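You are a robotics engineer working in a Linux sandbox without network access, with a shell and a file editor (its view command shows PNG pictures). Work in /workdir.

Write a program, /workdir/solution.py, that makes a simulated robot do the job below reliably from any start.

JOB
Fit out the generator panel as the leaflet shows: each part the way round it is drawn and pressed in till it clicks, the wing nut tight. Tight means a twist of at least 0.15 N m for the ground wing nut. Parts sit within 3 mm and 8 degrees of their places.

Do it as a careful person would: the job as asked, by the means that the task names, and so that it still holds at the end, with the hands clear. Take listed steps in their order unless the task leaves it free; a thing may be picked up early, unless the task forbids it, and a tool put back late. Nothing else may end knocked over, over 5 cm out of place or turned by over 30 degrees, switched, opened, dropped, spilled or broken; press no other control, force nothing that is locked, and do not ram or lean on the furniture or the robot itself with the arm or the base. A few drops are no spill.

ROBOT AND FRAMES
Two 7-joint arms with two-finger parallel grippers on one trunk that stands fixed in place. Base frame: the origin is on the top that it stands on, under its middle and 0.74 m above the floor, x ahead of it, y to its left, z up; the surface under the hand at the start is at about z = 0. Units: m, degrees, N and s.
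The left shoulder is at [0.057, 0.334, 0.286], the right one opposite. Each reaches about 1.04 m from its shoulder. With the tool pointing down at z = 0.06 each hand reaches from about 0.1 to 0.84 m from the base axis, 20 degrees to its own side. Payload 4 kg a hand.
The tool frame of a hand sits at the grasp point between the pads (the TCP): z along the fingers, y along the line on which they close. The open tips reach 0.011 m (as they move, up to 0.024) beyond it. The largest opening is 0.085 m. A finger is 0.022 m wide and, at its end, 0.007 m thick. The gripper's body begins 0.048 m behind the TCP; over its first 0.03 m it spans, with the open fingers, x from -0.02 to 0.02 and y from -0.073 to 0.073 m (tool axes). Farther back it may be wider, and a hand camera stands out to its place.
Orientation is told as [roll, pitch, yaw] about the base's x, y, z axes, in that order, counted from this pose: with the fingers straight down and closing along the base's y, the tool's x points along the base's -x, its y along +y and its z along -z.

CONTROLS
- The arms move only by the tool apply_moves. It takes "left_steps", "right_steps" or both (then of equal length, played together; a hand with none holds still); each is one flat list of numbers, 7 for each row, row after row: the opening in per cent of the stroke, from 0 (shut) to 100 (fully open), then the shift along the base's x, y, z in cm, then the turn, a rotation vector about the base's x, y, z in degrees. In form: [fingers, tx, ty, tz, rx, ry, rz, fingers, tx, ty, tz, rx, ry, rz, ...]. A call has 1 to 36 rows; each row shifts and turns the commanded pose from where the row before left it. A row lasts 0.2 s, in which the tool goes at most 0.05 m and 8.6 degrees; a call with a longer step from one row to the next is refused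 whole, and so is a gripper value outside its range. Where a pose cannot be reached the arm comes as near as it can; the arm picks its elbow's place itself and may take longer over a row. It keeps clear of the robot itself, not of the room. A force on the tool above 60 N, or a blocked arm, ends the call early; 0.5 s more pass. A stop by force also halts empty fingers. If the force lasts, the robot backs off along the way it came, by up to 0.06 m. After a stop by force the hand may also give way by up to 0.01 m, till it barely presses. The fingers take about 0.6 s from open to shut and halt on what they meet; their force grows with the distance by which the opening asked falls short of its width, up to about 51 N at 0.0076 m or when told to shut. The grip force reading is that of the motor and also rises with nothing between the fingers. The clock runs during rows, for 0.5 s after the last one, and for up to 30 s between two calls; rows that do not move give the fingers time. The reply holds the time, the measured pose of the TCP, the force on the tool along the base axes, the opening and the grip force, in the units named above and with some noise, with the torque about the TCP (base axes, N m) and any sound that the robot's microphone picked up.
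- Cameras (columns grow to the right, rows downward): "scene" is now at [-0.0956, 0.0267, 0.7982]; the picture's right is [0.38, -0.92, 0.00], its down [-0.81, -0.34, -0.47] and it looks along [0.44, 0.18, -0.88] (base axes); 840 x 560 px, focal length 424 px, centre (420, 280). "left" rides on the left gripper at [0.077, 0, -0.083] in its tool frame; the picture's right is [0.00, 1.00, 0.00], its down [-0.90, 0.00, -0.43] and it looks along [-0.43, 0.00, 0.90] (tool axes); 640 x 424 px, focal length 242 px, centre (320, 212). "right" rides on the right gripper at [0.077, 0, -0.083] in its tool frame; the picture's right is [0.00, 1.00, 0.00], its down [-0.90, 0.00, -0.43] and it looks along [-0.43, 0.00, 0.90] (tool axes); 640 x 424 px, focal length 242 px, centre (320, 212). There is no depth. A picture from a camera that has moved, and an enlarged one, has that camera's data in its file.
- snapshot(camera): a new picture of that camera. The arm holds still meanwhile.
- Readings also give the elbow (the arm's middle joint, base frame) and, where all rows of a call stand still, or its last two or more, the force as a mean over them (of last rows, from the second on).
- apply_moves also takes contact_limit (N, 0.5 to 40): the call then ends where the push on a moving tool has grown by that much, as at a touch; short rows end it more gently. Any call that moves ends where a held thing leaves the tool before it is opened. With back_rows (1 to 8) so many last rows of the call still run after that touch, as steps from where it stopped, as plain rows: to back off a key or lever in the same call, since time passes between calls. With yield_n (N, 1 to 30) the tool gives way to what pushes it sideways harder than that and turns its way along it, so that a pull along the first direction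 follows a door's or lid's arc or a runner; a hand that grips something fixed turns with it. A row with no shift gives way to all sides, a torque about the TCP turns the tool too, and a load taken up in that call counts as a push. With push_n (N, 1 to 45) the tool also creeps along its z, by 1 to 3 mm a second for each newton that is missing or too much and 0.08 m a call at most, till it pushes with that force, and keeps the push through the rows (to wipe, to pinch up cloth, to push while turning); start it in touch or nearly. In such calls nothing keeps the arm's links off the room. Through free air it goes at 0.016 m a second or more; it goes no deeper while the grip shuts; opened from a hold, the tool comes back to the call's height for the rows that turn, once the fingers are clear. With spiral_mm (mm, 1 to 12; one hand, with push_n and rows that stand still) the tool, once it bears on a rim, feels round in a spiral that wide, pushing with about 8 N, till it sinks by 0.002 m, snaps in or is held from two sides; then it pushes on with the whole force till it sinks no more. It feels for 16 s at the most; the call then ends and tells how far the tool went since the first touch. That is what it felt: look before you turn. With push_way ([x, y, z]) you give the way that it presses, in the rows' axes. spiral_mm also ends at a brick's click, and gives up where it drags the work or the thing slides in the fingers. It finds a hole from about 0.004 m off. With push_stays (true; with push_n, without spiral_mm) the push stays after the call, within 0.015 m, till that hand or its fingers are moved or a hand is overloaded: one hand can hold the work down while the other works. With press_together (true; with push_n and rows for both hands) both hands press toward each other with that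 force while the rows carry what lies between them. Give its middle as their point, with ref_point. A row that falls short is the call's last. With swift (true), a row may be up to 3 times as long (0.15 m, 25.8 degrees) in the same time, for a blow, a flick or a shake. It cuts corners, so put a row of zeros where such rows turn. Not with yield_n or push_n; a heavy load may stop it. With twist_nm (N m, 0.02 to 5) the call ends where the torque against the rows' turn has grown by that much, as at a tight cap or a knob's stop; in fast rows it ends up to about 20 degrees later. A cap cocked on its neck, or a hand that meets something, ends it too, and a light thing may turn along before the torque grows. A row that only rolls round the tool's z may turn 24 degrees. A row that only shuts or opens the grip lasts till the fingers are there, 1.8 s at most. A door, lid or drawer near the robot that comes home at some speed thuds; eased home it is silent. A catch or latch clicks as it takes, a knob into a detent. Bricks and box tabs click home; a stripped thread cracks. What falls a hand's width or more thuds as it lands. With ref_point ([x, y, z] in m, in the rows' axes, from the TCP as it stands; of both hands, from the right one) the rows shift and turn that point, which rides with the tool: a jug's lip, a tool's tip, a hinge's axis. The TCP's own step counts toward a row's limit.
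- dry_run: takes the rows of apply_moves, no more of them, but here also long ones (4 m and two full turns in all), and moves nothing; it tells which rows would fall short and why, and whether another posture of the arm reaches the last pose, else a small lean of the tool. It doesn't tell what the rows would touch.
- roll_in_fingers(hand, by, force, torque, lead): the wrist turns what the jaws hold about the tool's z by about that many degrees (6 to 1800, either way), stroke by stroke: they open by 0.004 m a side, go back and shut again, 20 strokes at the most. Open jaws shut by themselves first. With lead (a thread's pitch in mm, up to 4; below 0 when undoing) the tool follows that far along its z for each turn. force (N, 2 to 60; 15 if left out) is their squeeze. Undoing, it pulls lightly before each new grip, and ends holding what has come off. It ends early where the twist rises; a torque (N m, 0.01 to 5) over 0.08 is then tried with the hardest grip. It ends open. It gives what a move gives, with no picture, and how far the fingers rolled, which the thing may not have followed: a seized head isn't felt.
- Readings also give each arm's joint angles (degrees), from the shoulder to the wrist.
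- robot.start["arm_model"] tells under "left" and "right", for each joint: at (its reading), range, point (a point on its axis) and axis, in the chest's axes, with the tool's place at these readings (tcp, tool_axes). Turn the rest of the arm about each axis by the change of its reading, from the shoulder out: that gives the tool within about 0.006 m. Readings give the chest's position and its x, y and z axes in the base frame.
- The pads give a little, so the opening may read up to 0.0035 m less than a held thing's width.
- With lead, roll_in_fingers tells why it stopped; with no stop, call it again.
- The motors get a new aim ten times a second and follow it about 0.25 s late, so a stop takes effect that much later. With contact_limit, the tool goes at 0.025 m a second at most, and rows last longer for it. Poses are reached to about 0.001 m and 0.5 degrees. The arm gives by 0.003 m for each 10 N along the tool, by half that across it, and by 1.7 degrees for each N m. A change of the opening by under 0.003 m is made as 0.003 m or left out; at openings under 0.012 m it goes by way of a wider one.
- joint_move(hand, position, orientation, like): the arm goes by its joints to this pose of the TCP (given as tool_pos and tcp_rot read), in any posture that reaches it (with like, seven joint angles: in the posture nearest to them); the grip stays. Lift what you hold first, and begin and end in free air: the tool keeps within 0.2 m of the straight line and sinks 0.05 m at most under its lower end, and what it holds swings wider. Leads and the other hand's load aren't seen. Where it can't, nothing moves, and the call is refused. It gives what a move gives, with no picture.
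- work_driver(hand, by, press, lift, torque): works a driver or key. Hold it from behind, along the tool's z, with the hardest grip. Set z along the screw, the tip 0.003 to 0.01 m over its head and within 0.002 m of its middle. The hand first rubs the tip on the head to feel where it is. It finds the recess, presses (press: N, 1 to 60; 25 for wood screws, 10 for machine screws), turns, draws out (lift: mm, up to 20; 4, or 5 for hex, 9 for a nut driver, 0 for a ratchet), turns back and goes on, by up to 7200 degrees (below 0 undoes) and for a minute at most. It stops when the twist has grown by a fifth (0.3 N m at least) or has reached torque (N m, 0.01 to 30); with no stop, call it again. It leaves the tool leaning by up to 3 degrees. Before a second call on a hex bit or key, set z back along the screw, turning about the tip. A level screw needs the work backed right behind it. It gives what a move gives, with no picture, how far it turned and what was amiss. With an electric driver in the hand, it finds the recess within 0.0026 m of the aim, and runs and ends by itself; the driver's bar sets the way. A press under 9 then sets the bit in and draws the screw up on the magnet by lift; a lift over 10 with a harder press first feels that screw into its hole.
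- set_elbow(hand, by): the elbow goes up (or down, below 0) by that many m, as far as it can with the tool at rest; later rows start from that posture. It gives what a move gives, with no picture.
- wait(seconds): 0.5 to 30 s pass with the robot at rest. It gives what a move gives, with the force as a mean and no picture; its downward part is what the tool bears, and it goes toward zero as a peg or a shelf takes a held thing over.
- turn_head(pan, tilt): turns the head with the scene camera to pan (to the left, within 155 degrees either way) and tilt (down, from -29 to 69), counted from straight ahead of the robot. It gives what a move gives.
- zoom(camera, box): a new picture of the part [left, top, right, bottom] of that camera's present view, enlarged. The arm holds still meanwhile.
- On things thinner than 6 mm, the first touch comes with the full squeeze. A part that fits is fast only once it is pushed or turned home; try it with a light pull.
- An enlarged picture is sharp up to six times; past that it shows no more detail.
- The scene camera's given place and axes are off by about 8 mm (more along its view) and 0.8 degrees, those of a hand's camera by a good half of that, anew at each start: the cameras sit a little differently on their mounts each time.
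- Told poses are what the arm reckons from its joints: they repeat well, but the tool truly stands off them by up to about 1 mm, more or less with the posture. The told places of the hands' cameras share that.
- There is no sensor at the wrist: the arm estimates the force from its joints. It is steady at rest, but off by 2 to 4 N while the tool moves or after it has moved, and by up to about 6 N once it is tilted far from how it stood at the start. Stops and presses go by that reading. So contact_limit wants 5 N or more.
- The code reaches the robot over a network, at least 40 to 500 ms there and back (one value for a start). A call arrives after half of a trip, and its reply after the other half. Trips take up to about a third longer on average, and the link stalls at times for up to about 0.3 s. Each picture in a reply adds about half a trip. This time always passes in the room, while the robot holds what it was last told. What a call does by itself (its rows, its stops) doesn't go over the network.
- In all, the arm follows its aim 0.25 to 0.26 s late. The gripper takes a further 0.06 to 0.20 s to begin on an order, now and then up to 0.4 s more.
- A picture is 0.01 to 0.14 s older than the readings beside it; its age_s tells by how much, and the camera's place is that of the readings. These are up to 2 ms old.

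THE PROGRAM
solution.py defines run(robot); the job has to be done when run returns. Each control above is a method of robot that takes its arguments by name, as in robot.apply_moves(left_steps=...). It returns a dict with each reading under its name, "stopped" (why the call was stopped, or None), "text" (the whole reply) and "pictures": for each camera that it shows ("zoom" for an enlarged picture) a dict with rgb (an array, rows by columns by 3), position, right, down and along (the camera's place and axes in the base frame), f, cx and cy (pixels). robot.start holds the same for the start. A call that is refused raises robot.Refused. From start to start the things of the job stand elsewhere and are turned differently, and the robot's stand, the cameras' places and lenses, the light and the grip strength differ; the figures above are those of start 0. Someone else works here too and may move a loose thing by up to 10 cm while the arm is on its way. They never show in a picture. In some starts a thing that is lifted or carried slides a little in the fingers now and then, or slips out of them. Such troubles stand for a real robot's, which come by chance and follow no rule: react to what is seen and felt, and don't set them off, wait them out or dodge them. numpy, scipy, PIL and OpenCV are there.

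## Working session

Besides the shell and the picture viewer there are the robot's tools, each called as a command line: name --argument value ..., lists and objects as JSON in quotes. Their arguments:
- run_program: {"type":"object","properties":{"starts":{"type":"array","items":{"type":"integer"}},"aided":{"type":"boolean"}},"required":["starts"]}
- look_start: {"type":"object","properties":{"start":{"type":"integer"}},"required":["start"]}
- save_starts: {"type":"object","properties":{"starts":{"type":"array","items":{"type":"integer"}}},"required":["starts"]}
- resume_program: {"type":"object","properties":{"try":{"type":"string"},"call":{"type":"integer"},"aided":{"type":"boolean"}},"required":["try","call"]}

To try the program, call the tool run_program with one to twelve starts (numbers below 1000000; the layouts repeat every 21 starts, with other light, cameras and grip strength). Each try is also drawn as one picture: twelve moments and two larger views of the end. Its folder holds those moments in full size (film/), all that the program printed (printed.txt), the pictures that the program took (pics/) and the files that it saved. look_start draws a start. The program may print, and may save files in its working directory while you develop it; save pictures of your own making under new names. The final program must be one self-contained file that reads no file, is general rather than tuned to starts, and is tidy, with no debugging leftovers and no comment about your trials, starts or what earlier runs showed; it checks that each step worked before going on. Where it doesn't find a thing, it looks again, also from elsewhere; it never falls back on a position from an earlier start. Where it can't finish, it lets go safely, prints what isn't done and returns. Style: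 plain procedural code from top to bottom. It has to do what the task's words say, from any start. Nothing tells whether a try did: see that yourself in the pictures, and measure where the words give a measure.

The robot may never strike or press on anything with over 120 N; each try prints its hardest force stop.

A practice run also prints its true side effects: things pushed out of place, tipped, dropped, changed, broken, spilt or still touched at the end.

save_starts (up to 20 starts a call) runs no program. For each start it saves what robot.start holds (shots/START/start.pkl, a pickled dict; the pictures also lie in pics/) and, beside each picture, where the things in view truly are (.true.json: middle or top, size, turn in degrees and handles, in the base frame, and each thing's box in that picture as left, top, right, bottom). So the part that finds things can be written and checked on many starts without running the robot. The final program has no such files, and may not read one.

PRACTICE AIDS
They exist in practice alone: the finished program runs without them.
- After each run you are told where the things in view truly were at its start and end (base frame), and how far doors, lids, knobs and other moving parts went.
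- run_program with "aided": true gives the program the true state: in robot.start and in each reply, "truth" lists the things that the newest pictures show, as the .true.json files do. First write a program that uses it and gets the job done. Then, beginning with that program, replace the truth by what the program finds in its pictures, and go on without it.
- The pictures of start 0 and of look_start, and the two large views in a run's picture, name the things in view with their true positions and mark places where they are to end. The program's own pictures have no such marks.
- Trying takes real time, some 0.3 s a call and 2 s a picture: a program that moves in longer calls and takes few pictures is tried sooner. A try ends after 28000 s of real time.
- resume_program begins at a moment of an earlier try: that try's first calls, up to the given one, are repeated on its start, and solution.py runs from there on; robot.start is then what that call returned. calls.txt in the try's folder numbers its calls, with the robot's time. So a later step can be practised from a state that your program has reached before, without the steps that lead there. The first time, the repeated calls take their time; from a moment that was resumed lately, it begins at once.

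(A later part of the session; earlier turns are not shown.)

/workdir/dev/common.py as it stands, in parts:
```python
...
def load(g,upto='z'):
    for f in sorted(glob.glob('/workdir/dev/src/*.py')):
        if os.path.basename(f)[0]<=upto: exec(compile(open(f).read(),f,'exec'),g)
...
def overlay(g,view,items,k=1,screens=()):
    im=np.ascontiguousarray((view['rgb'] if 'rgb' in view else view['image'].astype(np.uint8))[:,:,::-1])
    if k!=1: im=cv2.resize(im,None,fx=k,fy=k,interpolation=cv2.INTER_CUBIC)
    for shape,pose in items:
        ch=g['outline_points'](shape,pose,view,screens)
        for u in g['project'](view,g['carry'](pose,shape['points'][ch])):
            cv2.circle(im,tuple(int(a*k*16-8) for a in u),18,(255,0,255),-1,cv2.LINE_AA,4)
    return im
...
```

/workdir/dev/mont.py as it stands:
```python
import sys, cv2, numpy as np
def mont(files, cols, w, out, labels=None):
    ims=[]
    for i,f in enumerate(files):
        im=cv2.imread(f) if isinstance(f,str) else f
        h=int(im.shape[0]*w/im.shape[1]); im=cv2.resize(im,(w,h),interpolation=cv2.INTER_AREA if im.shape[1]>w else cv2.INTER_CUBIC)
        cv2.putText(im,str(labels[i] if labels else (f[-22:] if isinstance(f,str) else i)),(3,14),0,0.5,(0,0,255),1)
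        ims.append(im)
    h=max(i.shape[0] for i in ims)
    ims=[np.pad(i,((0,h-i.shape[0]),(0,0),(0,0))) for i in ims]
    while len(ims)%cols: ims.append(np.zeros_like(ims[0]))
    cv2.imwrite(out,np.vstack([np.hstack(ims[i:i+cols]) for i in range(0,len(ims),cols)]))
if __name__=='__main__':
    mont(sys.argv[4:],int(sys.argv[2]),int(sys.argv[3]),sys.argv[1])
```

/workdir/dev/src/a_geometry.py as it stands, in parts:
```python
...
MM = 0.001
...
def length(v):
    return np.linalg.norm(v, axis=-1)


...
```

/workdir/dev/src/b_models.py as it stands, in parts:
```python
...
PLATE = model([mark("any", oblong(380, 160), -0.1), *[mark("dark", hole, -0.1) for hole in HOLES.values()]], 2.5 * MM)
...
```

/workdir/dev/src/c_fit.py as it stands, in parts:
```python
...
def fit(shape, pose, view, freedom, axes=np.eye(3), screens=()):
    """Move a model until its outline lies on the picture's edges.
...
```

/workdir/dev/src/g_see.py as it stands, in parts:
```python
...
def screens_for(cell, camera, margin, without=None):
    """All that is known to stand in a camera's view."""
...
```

View /workdir/runs/014_start0/film.png

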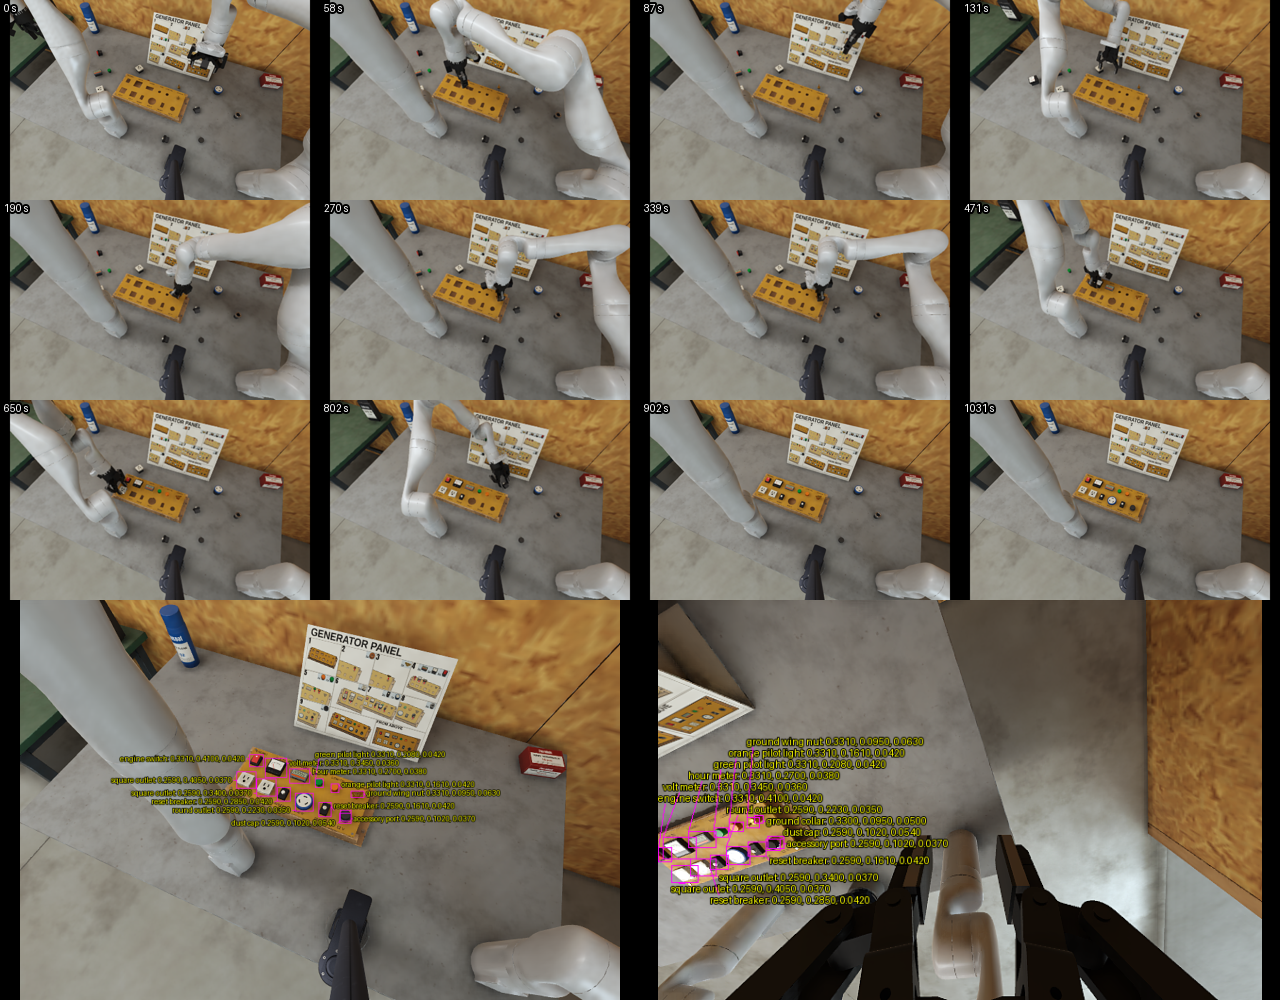

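```bash
cd /workdir; grep -v "swing\|route" runs/014_start0/printed.txt | cut -c1-220 | sed -n '230,262p'; echo; echo ==========; grep -v "swing\|route\|STEP DONE\|clicks_home\|sits_right.*True" runs/014_start1/printed.txt | cut -c1-190 | head -215
```

```text
[ 890.2] pick_up True F [ 0.1 -1.6  2.4] gap 12.9 width 49.8
[ 894.9] bring FAILED
[ 901.7] recognise w100 [499. -99.  12.] round outlet at [ 484.6 -104.3   18.5] yaw -2.5 lean 0 | true round outlet d [-0.4 -0.3 -0.5] yaw -3.0 tilt 0
[ 901.7] search True []
[ 901.7] plan right cost 2.1 direct True pitch 0
[ 908.6] recognise w102 [ 485. -104.   18.] round outlet at [ 488.3 -105.4   19.2] yaw -2.6 lean 0 | true round outlet d [ 3.3 -1.4  0.2] yaw -3.0 tilt 0
[ 908.6] plan right cost 1.5 direct True pitch 0
[ 917.5] pick_up True F [ 1.2 -1.2  1.2] gap 49.3 width 49.8
[ 922.2] in hand w103 True [ 1.4 -3.3 -1.2] [ 0.6  0.4 -0.7] round outlet at [261.3 220.5 104.9] yaw 29.4 lean 1 | true round outlet d [4.3 0.5 0.9] yaw 29.0 tilt 0
[ 922.2] aim [ 1.4 -1.   0. ] [-0.   0.  -0.1]
[ 928.7]    press 8 {} z 90.8 -> 90.7 [257.3 224.9] F [ 2.4 -2.7  2.8] gap 49.3 
[ 934.1]    ! apply_moves stopped in row 12 (right hand): it sank and bears again, or is held from two sides; the commanded pose is now the measured one None
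[ 934.9]    press 8 {'spiral_mm': 3} z 66.1 -> 66.9 [260.2 225.6] F [ 1.4 -0.3  0.2] gap 49.7 
[ 934.9] set_in True [ 2.9 -0.6  1.3] [-0.   0.1  0.1]
[ 937.9]    press 28 {} z 64.7 -> 65.4 [260.2 226.3] F [ 0.5 -7.8 17.3] gap 49.7 
[ 940.0]    ! apply_moves None snap
[ 940.8]    press 45 {} z 63.4 -> 63.4 [260.4 225.4] F [-0.1 -8.  22.6] gap 49.3 snap
[ 940.8] clicks_home True
[ 944.0] sits_right w104 True round outlet at [260.4 222.3  36.1] yaw 29.9 lean 0 | true round outlet d [ 1.4 -0.7  1.1] yaw 30.0 tilt 0
[ 944.0] STEP DONE round outlet
[ 944.0] === STEP ('accessory port', (148, -36, 0)) call 521
[ 944.0] plan right cost 2.9 direct True pitch 0
[ 949.2] recognise w106 [ 366. -235.   17.] accessory port at [ 368.9 -237.7   16.3] yaw 0.0 lean 0 | true accessory port d [ 1.9 -2.7 -0.7] yaw 137.0 tilt 0
[ 949.2] plan right cost 2.2 direct True pitch 0
[ 957.4] pick_up True F [-0.3  0.2  0.3] gap 30.1 width 30.9
[ 961.6] in hand w107 True [ 0.2 -3.4 -0. ] [0.6 0.  0. ] accessory port at [261.3 100.3 106.5] yaw 59.9 lean 1 | true accessory port d [4.3 0.3 0.5] yaw -165.0 tilt 0
[ 961.6] aim [ 1.6 -1.3 -0. ] [-0.  0. -0.]
[ 967.9]    press 8 {} z 89.0 -> 89.0 [256.7 104.6] F [ 1.9 -0.4  2.1] gap 30.1 
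[ 973.7]    ! apply_moves stopped in row 11 (right hand): it sank and bears again, or is held from two sides; the commanded pose is now the measured one None
[ 974.5]    press 8 {'spiral_mm': 3} z 68.0 -> 68.8 [259.6 104. ] F [ 0.7 -0.3  2.1] gap 30.1 
[ 974.5] set_in True [ 1.7 -1.9  2. ] [-0.1 -0.4 -0.2]
[ 976.6]    ! apply_moves None snap
[ 977.4]    ! apply_moves None pop

==========
[   0.0] sight w000 scene True [521.8 -15.5] -0.3 [ 0.   2.1 19.2 19.4  7.2 -3.8]
[   0.0] find_work True [ 0.522 -0.015  0.042] -0.3 0.46500000000000064
[  15.9] sight w001 left True [503.2  -3.9] 0.1 [-3.5 -2.6  9.3  4.2 -5.2 -1. ]
[  22.8] sight w002 left True [500.1  -3.9] 0.1 [-0.7 -2.6  9.1  3.6 -4.6 -0.8]
[  29.5] sight w003 left True [500.1  -4. ] 0.1 [-0.4 -2.7  9.1  3.8 -5.4 -1. ]
[  41.3] sight w004 right True [500.1  -4. ] 0.0 [-1.5 -5.6 -2.1  1.3  4.3  4.4]
[  47.7] sight w005 right True [499.8  -4.1] 0.1 [-0.1 -3.  -1.1  5.8  2.2  2.1]
[  61.5] sight w006 right True [499.4  -4.1] 0.3 [-1.7 -4.8 -1.4  0.9  5.7  0.2]
[  71.0] sight w007 scene True [499.4  -4.1] 0.3 [  4.5   4.3 -10.8  -1.    4.5 -16.8]
[  71.0] recognise w010 [  59. -132.   12.] volt meter at [  50.3 -142.9   17.5] yaw 58.2 lean 0 | true volt meter d [ 0.3 -0.9 -0.5] yaw 58.0 tilt 0
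[  71.0] recognise w011 [247. 100.  12.] square outlet at [244.7 101.1  16.5] yaw -41.0 lean 0 | true square outlet d [-1.3  0.1 -0.5] yaw -41.0 tilt 0
[  71.0] recognise w012 [ 279. -172.   12.] square outlet at [ 269.1 -172.9   16.6] yaw -119.1 lean 0 | true square outlet d [ 0.1  0.1 -0.4] yaw -119.0 tilt 0
[  71.0] recognise w013 [411. 148.  12.] engine switch at [425.5 151.1  13.5] yaw -64.0 lean 80 | true engine switch d [-1.5  1.1 -0.5] yaw -64.0 tilt 79
[  71.0] recognise w014 [351. 108.  12.] orange pilot light at [356.1 106.7  12.5] yaw 0.0 lean 0 | true orange pilot light d [-0.9  0.7 -0.5] yaw 132.0 tilt 0
[  71.0] recognise w015 [ 527. -164.   12.] reset breaker at [ 533.4 -169.8   10.5] yaw 63.4 lean 80 | true reset breaker d [ 0.4  1.2 -0.5] yaw -116.0 tilt 79
[  71.0] recognise w016 [195.  -8.  12.] hour meter at [191.5 -32.9  15.7] yaw 79.0 lean 0 | true hour meter d [-0.5 -0.9 -0.3] yaw 79.0 tilt 0
[  71.0] recognise w017 [235. 184.  12.] green pilot light at [234.7 181.2  12.5] yaw -0.0 lean 0 | true green pilot light d [-1.3  0.2 -0.5] yaw -20.0 tilt 0
[  71.0] recognise w018 [ 707. -256.   12.] reset breaker at [ 716.8 -249.2   10.5] yaw -50.3 lean 80 | true reset breaker d [-0.2  1.8 -0.5] yaw 129.0 tilt 79
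[  71.0] recognise w019 [859. 104.  12.] round outlet at [836.4 114.4  18.4] yaw -1.7 lean 0 | true round outlet d [-0.6  2.4 -0.6] yaw 118.0 tilt 0
[  71.0] recognise w020 [939.   8.  12.] accessory port at [927.2   4.7  16.5] yaw 0.0 lean 0 | true accessory port d [-0.8  2.7 -0.5] yaw 6.0 tilt 0
[  71.0] recognise w021 [691. 144.  12.] dust cap at [695.8 146.4   9.1] yaw 0.0 lean 0 | true dust cap d [-2.2  1.4  0.1] yaw 173.0 tilt 0
[  71.0] recognise w022 [595. 112.  12.] ground wing nut at [597.1 124.5   8.5] yaw 107.6 lean 0 | true ground wing nut d [-1.9  1.5 -0.5] yaw 107.0 tilt 0
[  71.0] recognise w023 [ 699. -120.   12.] ground collar at [ 706.6 -119.3    4.6] yaw -0.0 lean 0 | true ground collar d [-0.4  1.7 -0.4] yaw -4.0 tilt 0
[  71.0] search True []
[  71.0] === STEP ('ground collar', (153.8, 36, 3)) call 33
[  71.0] plan right cost 5.1 direct True pitch 0
[ 110.5] recognise w025 [ 707. -119.    5.] ground collar at [ 706.4 -121.8    4.7] yaw -0.0 lean 0 | true ground collar d [-0.6 -0.8 -0.3] yaw -4.0 tilt 0
[ 110.5] plan right cost 4.0 direct True pitch 0
[ 121.5] pick_up True F [-0.6 -1.8 -1.5] gap 18.0 width 17.4
[ 124.8] in hand w026 True [-0.5 -0.1  0.6] [-1.  0. -0.] ground collar at [652.7  33.3 120.4] yaw -29.5 lean 1 | true ground collar d [-0.3  0.3  1.4] yaw -33.0 tilt 0
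[ 124.8] aim [ 0.8 -1.9 -0. ] [ 0.  0. -0.]
[ 132.8]    press 8 {} z 72.0 -> 72.1 [654.2  30.3] F [-1.9 -0.7  4.9] gap 18.0 
[ 132.8] set_in True [0.8 0.8 2. ] [ 0.4 -0.1  0.2]
[ 136.2] === STEP ('ground wing nut', (153.8, 36, 12)) call 51
[ 136.2] plan left cost 4.4 direct True pitch 0
[ 146.9] recognise w029 [597. 124.   9.] ground wing nut at [598.6 124.    8.4] yaw 107.6 lean 0 | true ground wing nut d [-0.4  1.  -0.6] yaw 107.0 tilt 0
[ 146.9] plan left cost 3.8 direct True pitch 0
[ 158.4] pick_up True F [ 0.  -0.8 -0.1] gap 16.7 width 16.9
[ 164.9] in hand w030 True [-1.8 -0.8  0.1] [ 0.4  1.  -0. ] ground wing nut at [653.9  34.3 132.9] yaw -149.9 lean 1 | true ground wing nut d [ 0.9  1.3 -0.1] yaw -150.0 tilt 0
[ 164.9] aim [-0.7  1.2  0.1] [-0. -0. -0.]
[ 172.5]    press 8 {} z 86.5 -> 86.5 [654.6  30.8] F [3.3 0.2 3. ] gap 16.7 
[ 172.5] set_in True [-1.2  0.4  5.7] [0.3 0.2 0.2]
[ 359.7]    ! apply_moves stopped in row 5 (left hand): the torque grew by the amount asked; the commanded pose is now the measured one None
[ 366.8]    twist -0.008
[ 375.3]    twist 0.146
[ 383.6]    twist 0.124
[ 392.1]    twist 0.138
[ 400.5]    twist 0.172
[ 409.0]    twist 0.140
[ 417.7]    twist 0.170
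[ 426.2]    twist 0.182
[ 435.1]    twist 0.208
[ 436.3]    ! apply_moves stopped in row 2 (left hand): the torque grew by the amount asked; the commanded pose is now the measured one None
[ 443.7]    twist -0.050
[ 452.4]    twist 0.086
[ 460.7]    twist 0.182
[ 469.4]    twist 0.342
[ 469.4] tighten True
[ 472.4] === STEP ('hour meter', (-20, 36, 0)) call 211
[ 472.4] plan left cost 3.2 direct True pitch 0
[ 478.9] recognise w033 [191. -33.  16.] hour meter at [192.2 -31.6  15.6] yaw 79.0 lean 0 | true hour meter d [ 0.2  0.4 -0.4] yaw 79.0 tilt 0
[ 478.9] plan left cost 1.9 direct True pitch 0
[ 490.7]    ! apply_moves stopped in row 4 (left hand): the held thing left the tool; the commanded pose is now the measured one None
[ 490.7] pick_up True F [ 0.3  0.5 -2.3] gap 30.7 width 50.0
[ 497.4] bring FAILED
[ 501.3] recognise w035 [203. -12.  12.] hour meter at [192.5 -33.8  15.8] yaw 67.6 lean 0 | true hour meter d [-0.5 -0.8 -0.2] yaw 67.0 tilt 0
[ 501.3] search True []
[ 501.3] plan left cost 2.7 direct True pitch 0
[ 508.7] recognise w037 [192. -34.  16.] hour meter at [193.  -32.7  15.7] yaw 67.7 lean 0 | true hour meter d [ 0.   0.3 -0.3] yaw 67.0 tilt 0
[ 508.7] plan left cost 1.9 direct True pitch 0
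[ 520.2] pick_up True F [ 0.3 -1.6 -0.4] gap 49.9 width 50.0
[ 526.5] in hand w038 True [-0.5  0.7 -1.2] [ 0.3 -0.1  0.5] hour meter at [478.9  32.2 106. ] yaw 1.0 lean 0 | true hour meter d [-0.1  0.2 -0. ] yaw 1.0 tilt 0
[ 526.5] aim [ 0.8 -0.2  0.1] [0. 0. 0.]
[ 534.6]    press 8 {} z 67.8 -> 69.1 [480.9  31. ] F [-0.2  0.9  2.4] gap 49.9 
[ 534.6] set_in True [ 0.1 -0.2  3.4] [-0.1  0.3  0.2]
[ 537.1]    ! apply_moves None snap
[ 538.2]    press 28 {} z 65.4 -> 65.4 [480.4  30.8] F [-4.3  2.2 12.3] gap 49.9 snap
[ 541.7] === STEP ('volt meter', (-95, 36, 0)) call 242
[ 541.7] plan left cost 3.0 direct True pitch 0
[ 545.6] recognise w041 [  50. -143.   18.] volt meter at [  50.1 -141.3   17.4] yaw 58.2 lean 0 | true volt meter d [ 0.1  0.7 -0.6] yaw 58.0 tilt 0
[ 545.6] plan left cost 2.5 direct True pitch 0
[ 556.7] pick_up True F [-1.9 -0.1 -0.6] gap 48.0 width 48.0
[ 563.3] in hand w042 True [-0.9  0.5 -0.4] [0.1 0.3 0.3] volt meter at [403.2  32.2 105.3] yaw 0.8 lean 1 | true volt meter d [0.2 1.2 0.3] yaw 1.0 tilt 0
[ 563.3] aim [ 0.5  0.4 -0.1] [-0. -0. -0.]
[ 571.5]    press 8 {} z 72.7 -> 72.5 [405.3  31.5] F [-1.6 -0.9  0.7] gap 48.0 
[ 571.5] set_in True [-0.2  0.   7.5] [-0.2  0.  -0. ]
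[ 575.3]    press 28 {} z 65.7 -> 65.9 [406.   30.8] F [ 1.  -0.1  9.9] gap 48.0 
[ 577.8]    ! apply_moves None snap
[ 579.0]    press 45 {} z 63.9 -> 63.9 [405.7  31. ] F [-2.3  3.2 17.9] gap 48.0 snap
[ 582.8] === STEP ('engine switch', (-160, 36, 0)) call 263
[ 582.8] plan left cost 11.3 direct False pitch 84
[ 590.8] recognise w045 [425. 151.  13.] engine switch at [426.5 151.3  13.4] yaw -63.8 lean 80 | true engine switch d [-0.5  1.3 -0.6] yaw -64.0 tilt 79
[ 590.8] plan left cost 10.6 direct False pitch 84
[ 603.6] pick_up True F [-0.5 -0.6 -1.1] gap 34.1 width 34.0
[ 608.1] in hand w046 True [-1.9 -0.2 -0. ] [0.3 3.5 0. ] engine switch at [ 178.9 -124.2   81.8] yaw -89.3 lean 76 | true engine switch d [-0.1 -0.2 -0.2] yaw -90.0 tilt 77
[ 616.6] set_down True engine switch at [ 179.4 -124.9   13.7] yaw -89.7 lean 80 | true engine switch d [ 0.4  0.1 -0.3] yaw -90.0 tilt 79
[ 616.6] plan right cost 10.5 direct True pitch 24
[ 636.0] recognise w048 [ 179. -125.   14.] engine switch at [ 177.9 -126.    13.3] yaw -90.2 lean 80 | true engine switch d [-1.1 -1.  -0.7] yaw -90.0 tilt 79
[ 636.0] plan right cost 8.3 direct True pitch 24
[ 647.9] pick_up True F [-0.4  0.5 -0.8] gap 34.1 width 34.0
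[ 654.9]    REFUSED joint_move it found no way there; nothing moved
[ 654.9]    REFUSED joint_move it found no way there; nothing moved
[ 654.9]    REFUSED joint_move it found no way there; nothing moved
[ 658.7]    REFUSED joint_move it found no way there; nothing moved
[ 658.7] bring FAILED
[ 658.7]    REFUSED joint_move it found no way there; nothing moved
[ 658.7]    REFUSED joint_move it found no way there; nothing moved
[ 658.7]    REFUSED joint_move it found no way there; nothing moved
[ 658.7]    REFUSED joint_move it found no way there; nothing moved
[ 658.7]    REFUSED joint_move it found no way there; nothing moved
[ 658.7]    REFUSED joint_move it found no way there; nothing moved
[ 658.7]    REFUSED joint_move it found no way there; nothing moved
[ 658.7]    REFUSED joint_move it found no way there; nothing moved
[ 658.7]    REFUSED joint_move it found no way there; nothing moved
[ 658.7]    REFUSED joint_move it found no way there; nothing moved
[ 658.7]    REFUSED joint_move it found no way there; nothing moved
[ 658.7]    REFUSED joint_move it found no way there; nothing moved
[ 658.7]    REFUSED joint_move it found no way there; nothing moved
[ 658.7]    REFUSED joint_move it found no way there; nothing moved
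[ 658.7]    REFUSED joint_move it found no way there; nothing moved
[ 658.7]    REFUSED joint_move it found no way there; nothing moved
[ 658.7] bring FAILED
[ 658.7] set_down False engine switch at [708.8 215.6 457.4] yaw -83.4 lean 70 | true engine switch d [-4.2  1.6  2.4] yaw -87.0 tilt 69
[ 658.7] bring FAILED
[ 658.7] set_down False engine switch at [708.8 215.6 457.4] yaw -83.4 lean 70 | true engine switch d [-4.2  1.6  2.4] yaw -87.0 tilt 69
[ 658.7] bring FAILED
[ 658.7] set_down False engine switch at [708.8 215.6 457.4] yaw -83.4 lean 70 | true engine switch d [-4.2  1.6  2.4] yaw -87.0 tilt 69
[ 673.1] in hand w049 True [ 1.8  0.4 -4.3] [-0.  -3.9  0. ] engine switch at [ 663.5 -161.8   84.3] yaw 28.8 lean 83 | true engine switch d [-0.5  0.2 -0.7] yaw 28.0 tilt 83
[ 681.8] set_down True engine switch at [ 660.1 -163.2   14.2] yaw 30.4 lean 80 | true engine switch d [0.1 0.8 0.2] yaw 30.0 tilt 79
[ 681.8] put_aside
[ 681.8] plan right cost 6.5 direct True pitch 24
[ 683.4] recognise w051 [ 660. -163.   14.] engine switch at [ 660.4 -163.5   13.4] yaw 30.3 lean 80 | true engine switch d [ 0.4  0.5 -0.6] yaw 30.0 tilt 79
[ 683.4] plan right cost 6.6 direct True pitch 24
[ 694.9] pick_up True F [-0.1 -0.3 -1.1] gap 34.1 width 34.0
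[ 703.0] in hand w052 True [-1.6 -0.4  0.5] [-0.   0.2  0.4] engine switch at [337.2  31.1 112.4] yaw 0.8 lean 0 | true engine switch d [-2.8  0.1  0.4] yaw 0.0 tilt 1
[ 703.0] aim [-1.7 -0.2  0.2] [0. 0. 0.]
[ 711.0]    press 8 {} z 69.9 -> 70.0 [346.9  31.6] F [-2.3 -2.6  3.7] gap 34.1 
[ 711.0] set_in True [0.6 0.1 1.2] [-0.2 -0.1  0.1]
[ 713.5]    ! apply_moves None snap
[ 714.8]    press 28 {} z 69.0 -> 69.0 [346.6  31.3] F [-3.8 -5.3 12.1] gap 34.1 snap
[ 718.2] === STEP ('green pilot light', (42, 36, 0)) call 319
[ 718.2] plan right cost 2.3 direct True pitch 0
[ 724.1] recognise w055 [235. 181.  13.] green pilot light at [235.2 180.8  12.7] yaw -0.0 lean 0 | true green pilot light d [-0.8 -0.2 -0.3] yaw -20.0 tilt 0
[ 724.1] plan right cost 1.9 direct True pitch 0
[ 734.9] pick_up True F [-1.  -0.1 -1.1] gap 21.7 width 21.9
[ 742.2] in hand w056 True [-0.2 -0.8 -0.8] [ 0.6 -0.3  0. ] green pilot light at [540.9  32.  112.4] yaw -59.8 lean 1 | true green pilot light d [-2.1 -0.   0.4] yaw -79.0 tilt 0
[ 742.2] aim [ 0.2 -1.7 -0. ] [-0. -0.  0.]
[ 749.8]    press 8 {} z 68.3 -> 68.4 [541.5  31.6] F [-1.9 -1.2  5.3] gap 21.7 
[ 749.8] set_in True [ 0.1  0.6 -0.1] [-0.1 -0.1 -0.1]
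[ 752.5]    ! apply_moves None snap
[ 753.5]    press 28 {} z 67.3 -> 67.3 [541.   31.2] F [-5.9 -4.  13.7] gap 21.7 snap
[ 756.9] === STEP ('orange pilot light', (89, 36, 0)) call 341
[ 756.9] plan right cost 3.3 direct True pitch 0
[ 762.5] recognise w059 [358. 107.  12.] orange pilot light at [356.7 106.1  12.6] yaw -0.0 lean 0 | true orange pilot light d [-0.3  0.1 -0.4] yaw 132.0 tilt 0
[ 762.5] plan right cost 2.7 direct True pitch 0
[ 774.0] pick_up True F [-1.8 -0.1 -1.9] gap 22.0 width 21.9
[ 778.4] in hand w060 True [-0.7 -1.2 -0.2] [ 0.8 -0.2 -0.1] orange pilot light at [587.1  32.  111.9] yaw -59.8 lean 1 | true orange pilot light d [-1.9  0.  -0.1] yaw 72.0 tilt 0
[ 778.4] aim [ 1.1 -1.6 -0.2] [ 0.  0. -0.]
[ 786.1]    press 8 {} z 68.2 -> 68.2 [589.   31.3] F [-3.5 -1.2  4.4] gap 22.0 
[ 786.1] set_in True [-0.6  0.2  0.5] [ 0.2 -0.1  0. ]
[ 788.7]    ! apply_moves None snap
[ 789.8]    press 28 {} z 67.0 -> 67.0 [588.8  31.4] F [-8.5 -3.9 14.8] gap 22.0 snap
[ 793.4] === STEP ('square outlet', (-155, -36, 0)) call 361
[ 793.4] plan left cost 2.6 direct True pitch 0
[ 804.7] recognise w063 [ 267. -173.   17.] square outlet at [ 268.6 -172.2   16.8] yaw -119.1 lean 0 | true square outlet d [-0.4  0.8 -0.2] yaw -119.0 tilt 0
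[ 804.7] plan left cost 1.8 direct True pitch 0
[ 816.1] pick_up True F [ 1.4 -2.7  1. ] gap 40.0 width 40.0
[ 822.5] in hand w064 True [-0.5  0.7 -0.4] [ 0.1 -0.   0.8] square outlet at [344.3 -39.9 106.5] yaw 1.1 lean 0 | true square outlet d [0.3 1.1 0.5] yaw 1.0 tilt 0
[ 822.5] aim [0.6 0.7 0.2] [0. 0. 0.]
[ 830.7]    press 8 {} z 75.6 -> 76.1 [345.1 -40.9] F [-1.2  0.1  1.5] gap 40.0 
[ 830.7] set_in True [-0.4 -0.2  9.6] [ 0.1 -0.  -0.1]
[ 834.3]    press 28 {} z 66.9 -> 67.0 [346.  -41.4] F [-1.7  1.4 11.9] gap 40.0 
[ 836.9]    ! apply_moves None snap
[ 837.9]    press 45 {} z 65.8 -> 65.8 [345.5 -41. ] F [-2.7  3.1 17.6] gap 40.0 snap
[ 841.4] === STEP ('square outlet', (-90, -36, 0)) call 384
[ 841.4] plan left cost 3.2 direct True pitch 0
[ 845.5] recognise w067 [245. 100.  16.] square outlet at [245.7 102.1  16.7] yaw -41.1 lean 0 | true square outlet d [-0.3  1.1 -0.3] yaw -41.0 tilt 0
[ 845.5] plan left cost 2.8 direct True pitch 0
[ 857.3] pick_up True F [-0.6 -0.6 -1.8] gap 40.0 width 40.0
[ 861.4] in hand w068 True [ 0.8  0.4 -0.5] [-0.1  0.1  0.2] square outlet at [410.8 -39.8 106. ] yaw 0.2 lean 0 | true square outlet d [ 0.8  1.2 -0. ] yaw 0.0 tilt 1
[ 861.4] aim [0.7 0.4 0.3] [ 0.   0.  -0.1]
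[ 870.0]    press 8 {} z 75.7 -> 76.7 [409.9 -40.5] F [-0.5  0.2  2.4] gap 40.0 
[ 870.0] set_in True [ 0.4 -0.3 10. ] [-0.   0.2 -0.1]
[ 872.5]    ! apply_moves None snap
[ 873.6]    press 28 {} z 66.8 -> 66.8 [409.5 -41. ] F [-2.5  1.1 11.8] gap 40.0 snap
[ 877.2] === STEP ('reset breaker', (-35, -36, 0)) call 404
[ 877.2] plan left cost 16.6 direct False pitch 48
[ 886.5] recognise w071 [ 533. -170.   11.] reset breaker at [ 533.  -170.4   10.6] yaw 63.8 lean 80 | true reset breaker d [ 0.   0.6 -0.4] yaw -116.0 tilt 79
[ 886.5] plan left cost 15.3 direct False pitch 48
[ 898.3] pick_up True F [-0.4  1.  -3.2] gap 34.1 width 34.0
[ 904.6] in hand w072 True [ 0.2  0.7 -1.4] [-0.1 -0.8 -0. ] reset breaker at [ 419.9 -203.4   85.4] yaw -0.0 lean 1 | true reset breaker d [-0.1  0.6 -0.6] yaw -180.0 tilt 1
[ 913.0] set_down True reset breaker at [ 420.2 -203.7   18.6] yaw 0.1 lean 0 | true reset breaker d [0.2 0.3 0.6] yaw -180.0 tilt 0
[ 913.0] plan right cost 2.8 direct True pitch 0
[ 922.8] recognise w074 [ 420. -204.   19.] reset breaker at [ 418.4 -204.2   17.4] yaw 0.5 lean 0 | true reset breaker d [-1.6 -0.2 -0.6] yaw -180.0 tilt 0
[ 922.8] plan right cost 2.0 direct True pitch 0
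[ 934.6] pick_up True F [-0.3 -0.7 -1.7] gap 34.1 width 34.0
[ 936.8] in hand w075 True [-1.  -0.6 -0.2] [0.3 0.  0.1] reset breaker at [463.8 -40.3 111.1] yaw 0.6 lean 0 | true reset breaker d [-2.2 -0.3 -0.9] yaw -180.0 tilt 0
[ 936.8] aim [-1.2 -0.7  0.2] [ 0.   0.  -0.1]
[ 944.9]    press 8 {} z 67.8 -> 67.9 [463.8 -40.4] F [-1.7 -1.6  4.3] gap 34.1 
[ 944.9] set_in True [-0.6 -0.1  1. ] [ 0.1 -0.2 -0.5]
[ 948.6]    press 28 {} z 67.5 -> 67.7 [463.8 -40.4] F [-3.1 -3.6 13.5] gap 34.1 
[ 951.2]    ! apply_moves None snap
[ 952.3]    press 45 {} z 65.6 -> 65.7 [463.8 -40.9] F [-5.3 -6.1 19.3] gap 34.1 snap
[ 955.9] === STEP ('reset breaker', (89, -36, 0)) call 441
[ 955.9] plan right cost 11.5 direct False pitch 84
[ 960.5] recognise w078 [ 717. -251.   10.] reset breaker at [ 715.  -250.4   10.6] yaw -50.4 lean 80 | true reset breaker d [-2.   0.6 -0.4] yaw 129.0 tilt 79
[ 960.5] plan right cost 11.0 direct False pitch 84
[ 972.2] pick_up True F [-1.6  0.3 -2.8] gap 34.1 width 34.0
[ 974.0] in hand w079 True [-0.4 -0.7  0.1] [ 0.1 -0.9 -0. ] reset breaker at [ 658.4 -164.5   81.3] yaw -30.7 lean 79 | true reset breaker d [-1.6  0.5  0.3] yaw 148.0 tilt 79
[ 982.4] set_down True reset breaker at [ 659.2 -163.5   10.9] yaw -29.6 lean 79 | true reset breaker d [-0.8  0.5 -0.1] yaw 150.0 tilt 79
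[ 982.4] plan right cost 11.0 direct False pitch 84
[ 984.4] recognise w081 [ 659. -163.   11.] reset breaker at [ 658.3 -163.3   10.5] yaw -29.5 lean 80 | true reset breaker d [-1.7  0.7 -0.5] yaw 150.0 tilt 79
[ 984.4] plan right cost 11.0 direct False pitch 84
[ 996.2] pick_up True F [-0.6 -0.2 -1.4] gap 34.1 width 34.0
[ 998.2] in hand w082 True [ 0.7 -0.6 -0.7] [ 0.7 -1.4  0.1] reset breaker at [ 617.9 -244.3   79.5] yaw -28.9 lean 78 | true reset breaker d [-2.1  0.7  0.5] yaw 151.0 tilt 79
```

```bash
cd /workdir; grep -v "swing\|route\|STEP DONE\|clicks_home\|sits_right.*True" runs/014_start1/printed.txt | cut -c1-190 | sed -n '215,275p'; grep -n "swing" runs/014_start1/printed.txt | sed -n '8,22p'; grep -B6 -A3 "REFUSED" runs/014_start1/printed.txt | head -24; cat runs/014_start1/calls.txt | sed -n '268,284p' | cut -c1-250; ls runs/014_start1 | head -20; du -sh runs; df -h /workdir | tail -1
```

```text
[ 998.2] in hand w082 True [ 0.7 -0.6 -0.7] [ 0.7 -1.4  0.1] reset breaker at [ 617.9 -244.3   79.5] yaw -28.9 lean 78 | true reset breaker d [-2.1  0.7  0.5] yaw 151.0 tilt 79
[1006.7] set_down True reset breaker at [ 619.5 -243.    10.9] yaw -29.8 lean 80 | true reset breaker d [-1.5  1.  -0.1] yaw 151.0 tilt 79
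[1006.7] plan right cost 16.5 direct False pitch 48
[1012.0] recognise w084 [ 620. -243.   11.] reset breaker at [ 618.3 -242.3   11. ] yaw -29.3 lean 80 | true reset breaker d [-2.7  1.7  0. ] yaw 151.0 tilt 79
[1012.0] plan right cost 15.7 direct False pitch 48
[1023.9] pick_up True F [-0.7 -0.8 -2.1] gap 34.1 width 34.0
[1033.2] in hand w085 True [1.5 0.1 1.1] [-0.1 -1.5  0.2] reset breaker at [ 660.9 -163.    88.7] yaw 29.9 lean 1 | true reset breaker d [-0.1  0.  -1.3] yaw -150.0 tilt 2
[1041.9] set_down True reset breaker at [ 658.8 -164.4   17.6] yaw 30.3 lean 0 | true reset breaker d [-0.2 -0.4 -0.4] yaw -150.0 tilt 0
[1041.9] plan right cost 2.6 direct True pitch 0
[1048.8] recognise w087 [ 659. -164.   18.] reset breaker at [ 657.4 -164.4   17.6] yaw 29.8 lean 0 | true reset breaker d [-1.6 -0.4 -0.4] yaw -150.0 tilt 0
[1048.8] plan right cost 1.6 direct True pitch 0
[1060.4] pick_up True F [-0.6 -0.3 -1.7] gap 34.1 width 34.0
[1063.8] in hand w088 True [-0.2 -0.7 -0.6] [0.2 0.  0. ] reset breaker at [588.  -39.9 110.9] yaw 0.4 lean 0 | true reset breaker d [-2.   0.1 -0.1] yaw -180.0 tilt 0
[1063.8] aim [-1.1 -1.3  0.1] [ 0.  -0.  -0.1]
[1072.0]    press 8 {} z 68.3 -> 68.3 [587.9 -40.2] F [-2.6 -1.7  4.9] gap 34.1 
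[1072.0] set_in True [ 0.1 -0.1  1. ] [-0.1  0.   0.2]
[1075.7]    press 28 {} z 68.1 -> 68.2 [587.9 -40.1] F [-6.9 -4.2 14.3] gap 34.1 
[1078.3]    ! apply_moves None snap
[1079.5]    press 45 {} z 65.5 -> 65.5 [587.8 -40.7] F [-8.9 -6.8 23.8] gap 34.1 snap
[1083.0] === STEP ('round outlet', (27, -36, 0)) call 507
[1083.0] plan left cost 5.2 direct True pitch 24
[1094.4] recognise w091 [836. 114.  18.] round outlet at [837.4 112.7  19. ] yaw -2.1 lean 0 | true round outlet d [ 0.4  0.7 -0. ] yaw 118.0 tilt 0
[1094.4] plan left cost 4.5 direct True pitch 24
[1105.9] pick_up True F [-2.8  0.  -2.9] gap 49.6 width 49.8
[1110.5] in hand w092 True [ 0.1  0.8 -1.3] [0.1 0.4 0.2] round outlet at [526.4 -39.1 105.5] yaw 0.4 lean 1 | true round outlet d [0.4 0.9 0.5] yaw 120.0 tilt 1
[1110.5] aim [-0.1 -3.2  0.1] [-0.  -0.  -0.1]
[1118.9]    press 8 {} z 93.2 -> 93.2 [522.9 -43.5] F [-2.  -0.1  4.5] gap 49.6 
[1123.8]    ! apply_moves stopped in row 12 (left hand): it sank and bears again, or is held from two sides; the commanded pose is now the measured one None
[1125.0]    press 8 {'spiral_mm': 3} z 68.6 -> 69.1 [523.8 -41.3] F [-2.1  0.2  1.5] gap 49.6 
[1125.0] set_in True [1.2 2.7 0.7] [ 0.4 -1.5  0.1]
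[1128.7]    press 28 {} z 67.9 -> 68.1 [524.1 -41.2] F [-6.6  4.9 13.8] gap 49.6 
[1131.2]    ! apply_moves None snap
[1132.4]    press 45 {} z 66.2 -> 66.2 [523.7 -40.9] F [-7.6  6.  21.7] gap 49.6 snap
[1135.9] === STEP ('accessory port', (148, -36, 0)) call 533
[1135.9] plan left cost 15.6 direct False pitch 48
[1141.0] recognise w095 [927.   5.  17.] accessory port at [928.5   2.5  16.4] yaw -0.0 lean 0 | true accessory port d [ 0.5  0.5 -0.6] yaw 6.0 tilt 0
[1141.0] plan left cost 15.0 direct False pitch 48
[1153.1] pick_up True F [ 0.4 -1.4 -1.4] gap 30.7 width 30.9
[1158.8] in hand w096 True [ 1.   1.1 -1.1] [-0.2  0.4  0.1] accessory port at [ 499.1 -162.8   85.5] yaw 30.1 lean 0 | true accessory port d [ 0.1  1.2 -1.5] yaw 36.0 tilt 1
[1167.2] set_down True accessory port at [ 498.7 -163.6   16.9] yaw 30.1 lean 0 | true accessory port d [-0.3  1.4 -0.1] yaw 36.0 tilt 0
[1167.2] plan right cost 2.5 direct True pitch 0
[1178.6] recognise w098 [ 499. -164.   17.] accessory port at [ 497.2 -165.5   16.3] yaw -0.0 lean 0 | true accessory port d [-1.8 -0.5 -0.7] yaw 36.0 tilt 0
[1178.6] plan right cost 1.7 direct True pitch 0
[1189.5] pick_up True F [-0.7 -0.8 -2.3] gap 30.7 width 30.9
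[1193.0] in hand w099 True [-0.7 -0.  -0.3] [ 0.2 -0.6  0. ] accessory port at [647.3 -39.1 106.1] yaw 0.0 lean 1 | true accessory port d [-1.7 -0.1  0.1] yaw 36.0 tilt 0
[1193.0] aim [-0.5 -2.   0.2] [-0.  -0.  -0.1]
[1201.6]    press 8 {} z 68.7 -> 68.7 [647.5 -41.1] F [-4.9 -1.5  4.4] gap 30.7 
[1201.6] set_in True [-0.5  0.1  1.3] [ 0.  -0.  -0.2]
[1205.3]    press 28 {} z 66.1 -> 66.1 [648.9 -40.3] F [-6.8 -3.  14.7] gap 30.1 
[1209.0]    press 45 {} z 66.0 -> 66.1 [648.9 -40.3] F [-12.2  -4.9  27.4] gap 30.1 
[1221.4]    ! apply_moves None snap
[1222.5]    press 28 {} z 77.6 -> 77.6 [645.6 -42.8] F [-9.8 -4.2 15.1] gap 14.9 snap
[1224.4] fingertips True
[1224.4] === STEP ('dust cap', (148, -36, 11)) call 576
[1224.4] plan left cost 3.8 direct True pitch 12
[1234.3] recognise w102 [697. 146.   9.] dust cap at [697.6 145.4   8.9] yaw 0.0 lean 0 | true dust cap d [-0.4  0.4 -0.1] yaw 173.0 tilt 0
[1234.3] plan left cost 3.1 direct True pitch 12
[1244.5] pick_up True F [ 0.7 -0.7 -2. ] gap 25.7 width 26.9
[1246.6] in hand w103 True [-0.8  1.2 -2.9] [ 8.6  4.8 -0.1] dust cap at [647.1 -38.7 122. ] yaw 0.5 lean 10 | true dust cap d [-0.9  2.3 -2. ] yaw 174.0 tilt 0
[1246.6] aim [ 0.4 -1.1 -0. ] [ 0. -0. -0.]
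[1254.3]    press 8 {} z 84.9 -> 84.5 [646.3 -37.7] F [-1.2  0.1  2.2] gap 26.7 
15:[  61.5]    swing right True [  39.   40.    0.   66.   -0.   74. -129.] dq 2.0
18:[  71.0]    swing right True [-60.   0.  -0.  80.  -0. 100.  -0.] dq 11.0
38:[ 110.5]    swing right True [18. 63. -0. 41.  0. 77. 72.] dq 1.0
42:[ 124.8]    swing right True [31. 65. -0. 28. -0. 87. 29.] dq 3.0
52:[ 143.2]    swing right True [-60.   0.  -0.  80.  -0. 100.  -0.] dq 4.0
53:[ 146.9]    swing left True [21. 47. -0. 75.  0. 58. 52.] dq 2.0
57:[ 164.9]    swing left True [ 27.  57.  -0.  43.   0.  80. -57.] dq 2.0
82:[ 478.9]    swing left True [ 70.  26.   0. 114.  -0.  40. -59.] dq 0.0
87:[ 497.4]    swing left True [35. 37.  0. 87. -0. 56. 54.] dq 2.0
89:[ 501.3]    swing left True [ 10.   0.   0.  80.   0. 100.   0.] dq 3.0
93:[ 508.7]    swing left True [ 70.  26.   0. 114.  -0.  40. -47.] dq 1.0
97:[ 526.5]    swing left True [35. 37.  0. 87. -0. 56. 54.] dq 3.0
109:[ 545.6]    swing left True [ 80.  36. -17.  97.  13.  50.  20.] dq 0.0
113:[ 563.3]    swing left True [ 29.  32. -18.  99.  12.  51. 128.] dq 1.0
126:[ 590.8]    swing left True [ 28.  31.   0. 108.   4.  45.  34.] dq 0.0
[ 620.7]    route 4
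[ 636.0]    swing right True [  55.   60.  -35.   95. -152.  -95.  -16.] dq 0.0
[ 636.0] recognise w048 [ 179. -125.   14.] engine switch at [ 177.9 -126.    13.3] yaw -90.2 lean 80 | true engine switch d [-1.1 -1.  -0.7] yaw -90.0 tilt 79
[ 636.0] plan right cost 8.3 direct True pitch 24
[ 647.9] pick_up True F [-0.4  0.5 -0.8] gap 34.1 width 34.0
[ 647.9]    route 4
[ 654.9]    REFUSED joint_move it found no way there; nothing moved
[ 654.9]    route 2
[ 654.9]    REFUSED joint_move it found no way there; nothing moved
[ 654.9]    route 2
[ 654.9]    REFUSED joint_move it found no way there; nothing moved
[ 654.9]    route 2
[ 658.7]    REFUSED joint_move it found no way there; nothing moved
[ 658.7]    swing right False [ 33.  44. -14.  80.  -7.  74. -42.] dq 94.0
[ 658.7] bring FAILED
[ 658.7]    REFUSED joint_move it found no way there; nothing moved
[ 658.7]    REFUSED joint_move it found no way there; nothing moved
[ 658.7]    REFUSED joint_move it found no way there; nothing moved
[ 658.7]    REFUSED joint_move it found no way there; nothing moved
[ 658.7]    swing right False [ -8.  55. -12.  60. -11.  78. -56.] dq 98.0
[ 658.7]    REFUSED joint_move it found no way there; nothing moved
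[ 658.7]    REFUSED joint_move it found no way there; nothing moved
[ 658.7]    REFUSED joint_move it found no way there; nothing moved
[ 658.7]    REFUSED joint_move it found no way there; nothing moved
268 597.1 s apply_moves
269 599.9 s apply_moves
270 601.9 s apply_moves
271 603.6 s apply_moves
272 605.2 s joint_move
273 608.1 s joint_move
274 608.6 s zoom
275 610.1 s apply_moves
276 613.5 s apply_moves
277 614.9 s apply_moves
278 616.6 s apply_moves
279 620.7 s joint_move
280 625.0 s joint_move
281 630.6 s joint_move
282 634.4 s joint_move
283 636.0 s joint_move
284 636.5 s snapshot
calls.txt
film
film.png
pics
printed.txt
solution.py
w001.pkl
w002.pkl
w003.pkl
w004.pkl
w005.pkl
w006.pkl
w007.pkl
w008.pkl
w009.pkl
w010.pkl
w011.pkl
w012.pkl
w013.pkl
w014.pkl
451M	runs
/dev/vda        252G  2.2G   79G   3% /
```

```bash
cd /workdir/dev; cat wv.py; cat > t_cal.py <<'E'
from common import *
load(globals())
def getv(run,n):
    d=pickle.load(open(f'/workdir/runs/{run}/w{n:03d}.pkl','rb'));v=d['view'];v['rgb']=cv2.imdecode(d['jpg'],1);v['image']=cv2.GaussianBlur(v['rgb'].astype(np.float32),(0,0),0.7);return v,d['cell'],d['camera']
if __name__=='__main__':
  run=sys.argv[1];ims=[]
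  for n in map(int,sys.argv[2:]):
    v,cell,cam=getv(run,n);sc=screens_for(cell,cam,2*MM)[4:]
    pose,met=fit(PLATE,cell['panel'],v,[12,12,8,1,1,1.5],screens=sc);pose,met=fit(PLATE,pose,v,[4,4,8,2,2,1],screens=sc)
    print(n,cam,round(met,2),pose[:3,3]*1000,Rotation.from_matrix(pose[:3,:3]).as_euler('xyz',degrees=True),'dist',length(v['pose'][:3,3]-pose[:3,3]),v['f'])
    im=overlay(globals(),v,[(PLATE,pose)],1,sc);ims.append(cv2.resize(im,(700,464)))
  while len(ims)%2: ims.append(ims[0]*0)
  cv2.imwrite('/workdir/tmp/m.png',np.vstack([np.hstack(ims[i:i+2]) for i in range(0,len(ims),2)]))
E
python3 t_cal.py 014_start0 1 2 3 4 5 6
```

```text
# helpers for the saved views
from common import *
load(globals())
def getw(run,n):
    d=pickle.load(open(f'/workdir/runs/{run}/w{n:03d}.pkl','rb'))
    v=dict(d['view']);rgb=cv2.imdecode(d['jpg'],1);v['rgb']=rgb;v['image']=cv2.GaussianBlur(rgb.astype(np.float32),(0,0),0.7)
    return v,d
if __name__=='__main__':
    ims=[];labs=[]
    for a in sys.argv[3:]:
        if '_' in a: run=a;continue
        v,d=getw(run,int(a))
        ims.append(overlay(globals(),v,[(KINDS[p['name']],p['pose']) for p in d['cell']['parts'] if p['state']!='held']) if os.environ.get('OV') else np.ascontiguousarray(v['rgb'][:,:,::-1]));labs.append(run[-9:]+' '+a+' '+d['camera'])
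    mont(ims,int(sys.argv[1]),int(sys.argv[2]),'/workdir/tmp/m.png',labs)
1 left 0.86 [295.9942 238.1293  40.9941] [ -0.0492  -0.1017 -89.2511] dist 0.25535142486480317 359.7
2 left 0.62 [288.9157 254.9055  46.3104] [ -0.5369  -1.194  -89.7367] dist 0.2587062308224475 345.2
3 left 0.82 [295.9625 250.4216  39.7268] [ -0.0743   0.3662 -89.797 ] dist 0.26221229230026305 304.2
4 right 0.94 [299.9305 247.9297  46.2854] [  0.007    0.3441 -89.9524] dist 0.4143138000077944 360.7
5 right 0.88 [298.2714 248.2684  41.4214] [  0.3451  -0.1051 -90.0558] dist 0.2549069338761067 292.0
6 right 0.8 [297.4935 249.1361  42.1758] [ -1.08     0.8222 -90.0466] dist 0.2546673955717204 336.1
```

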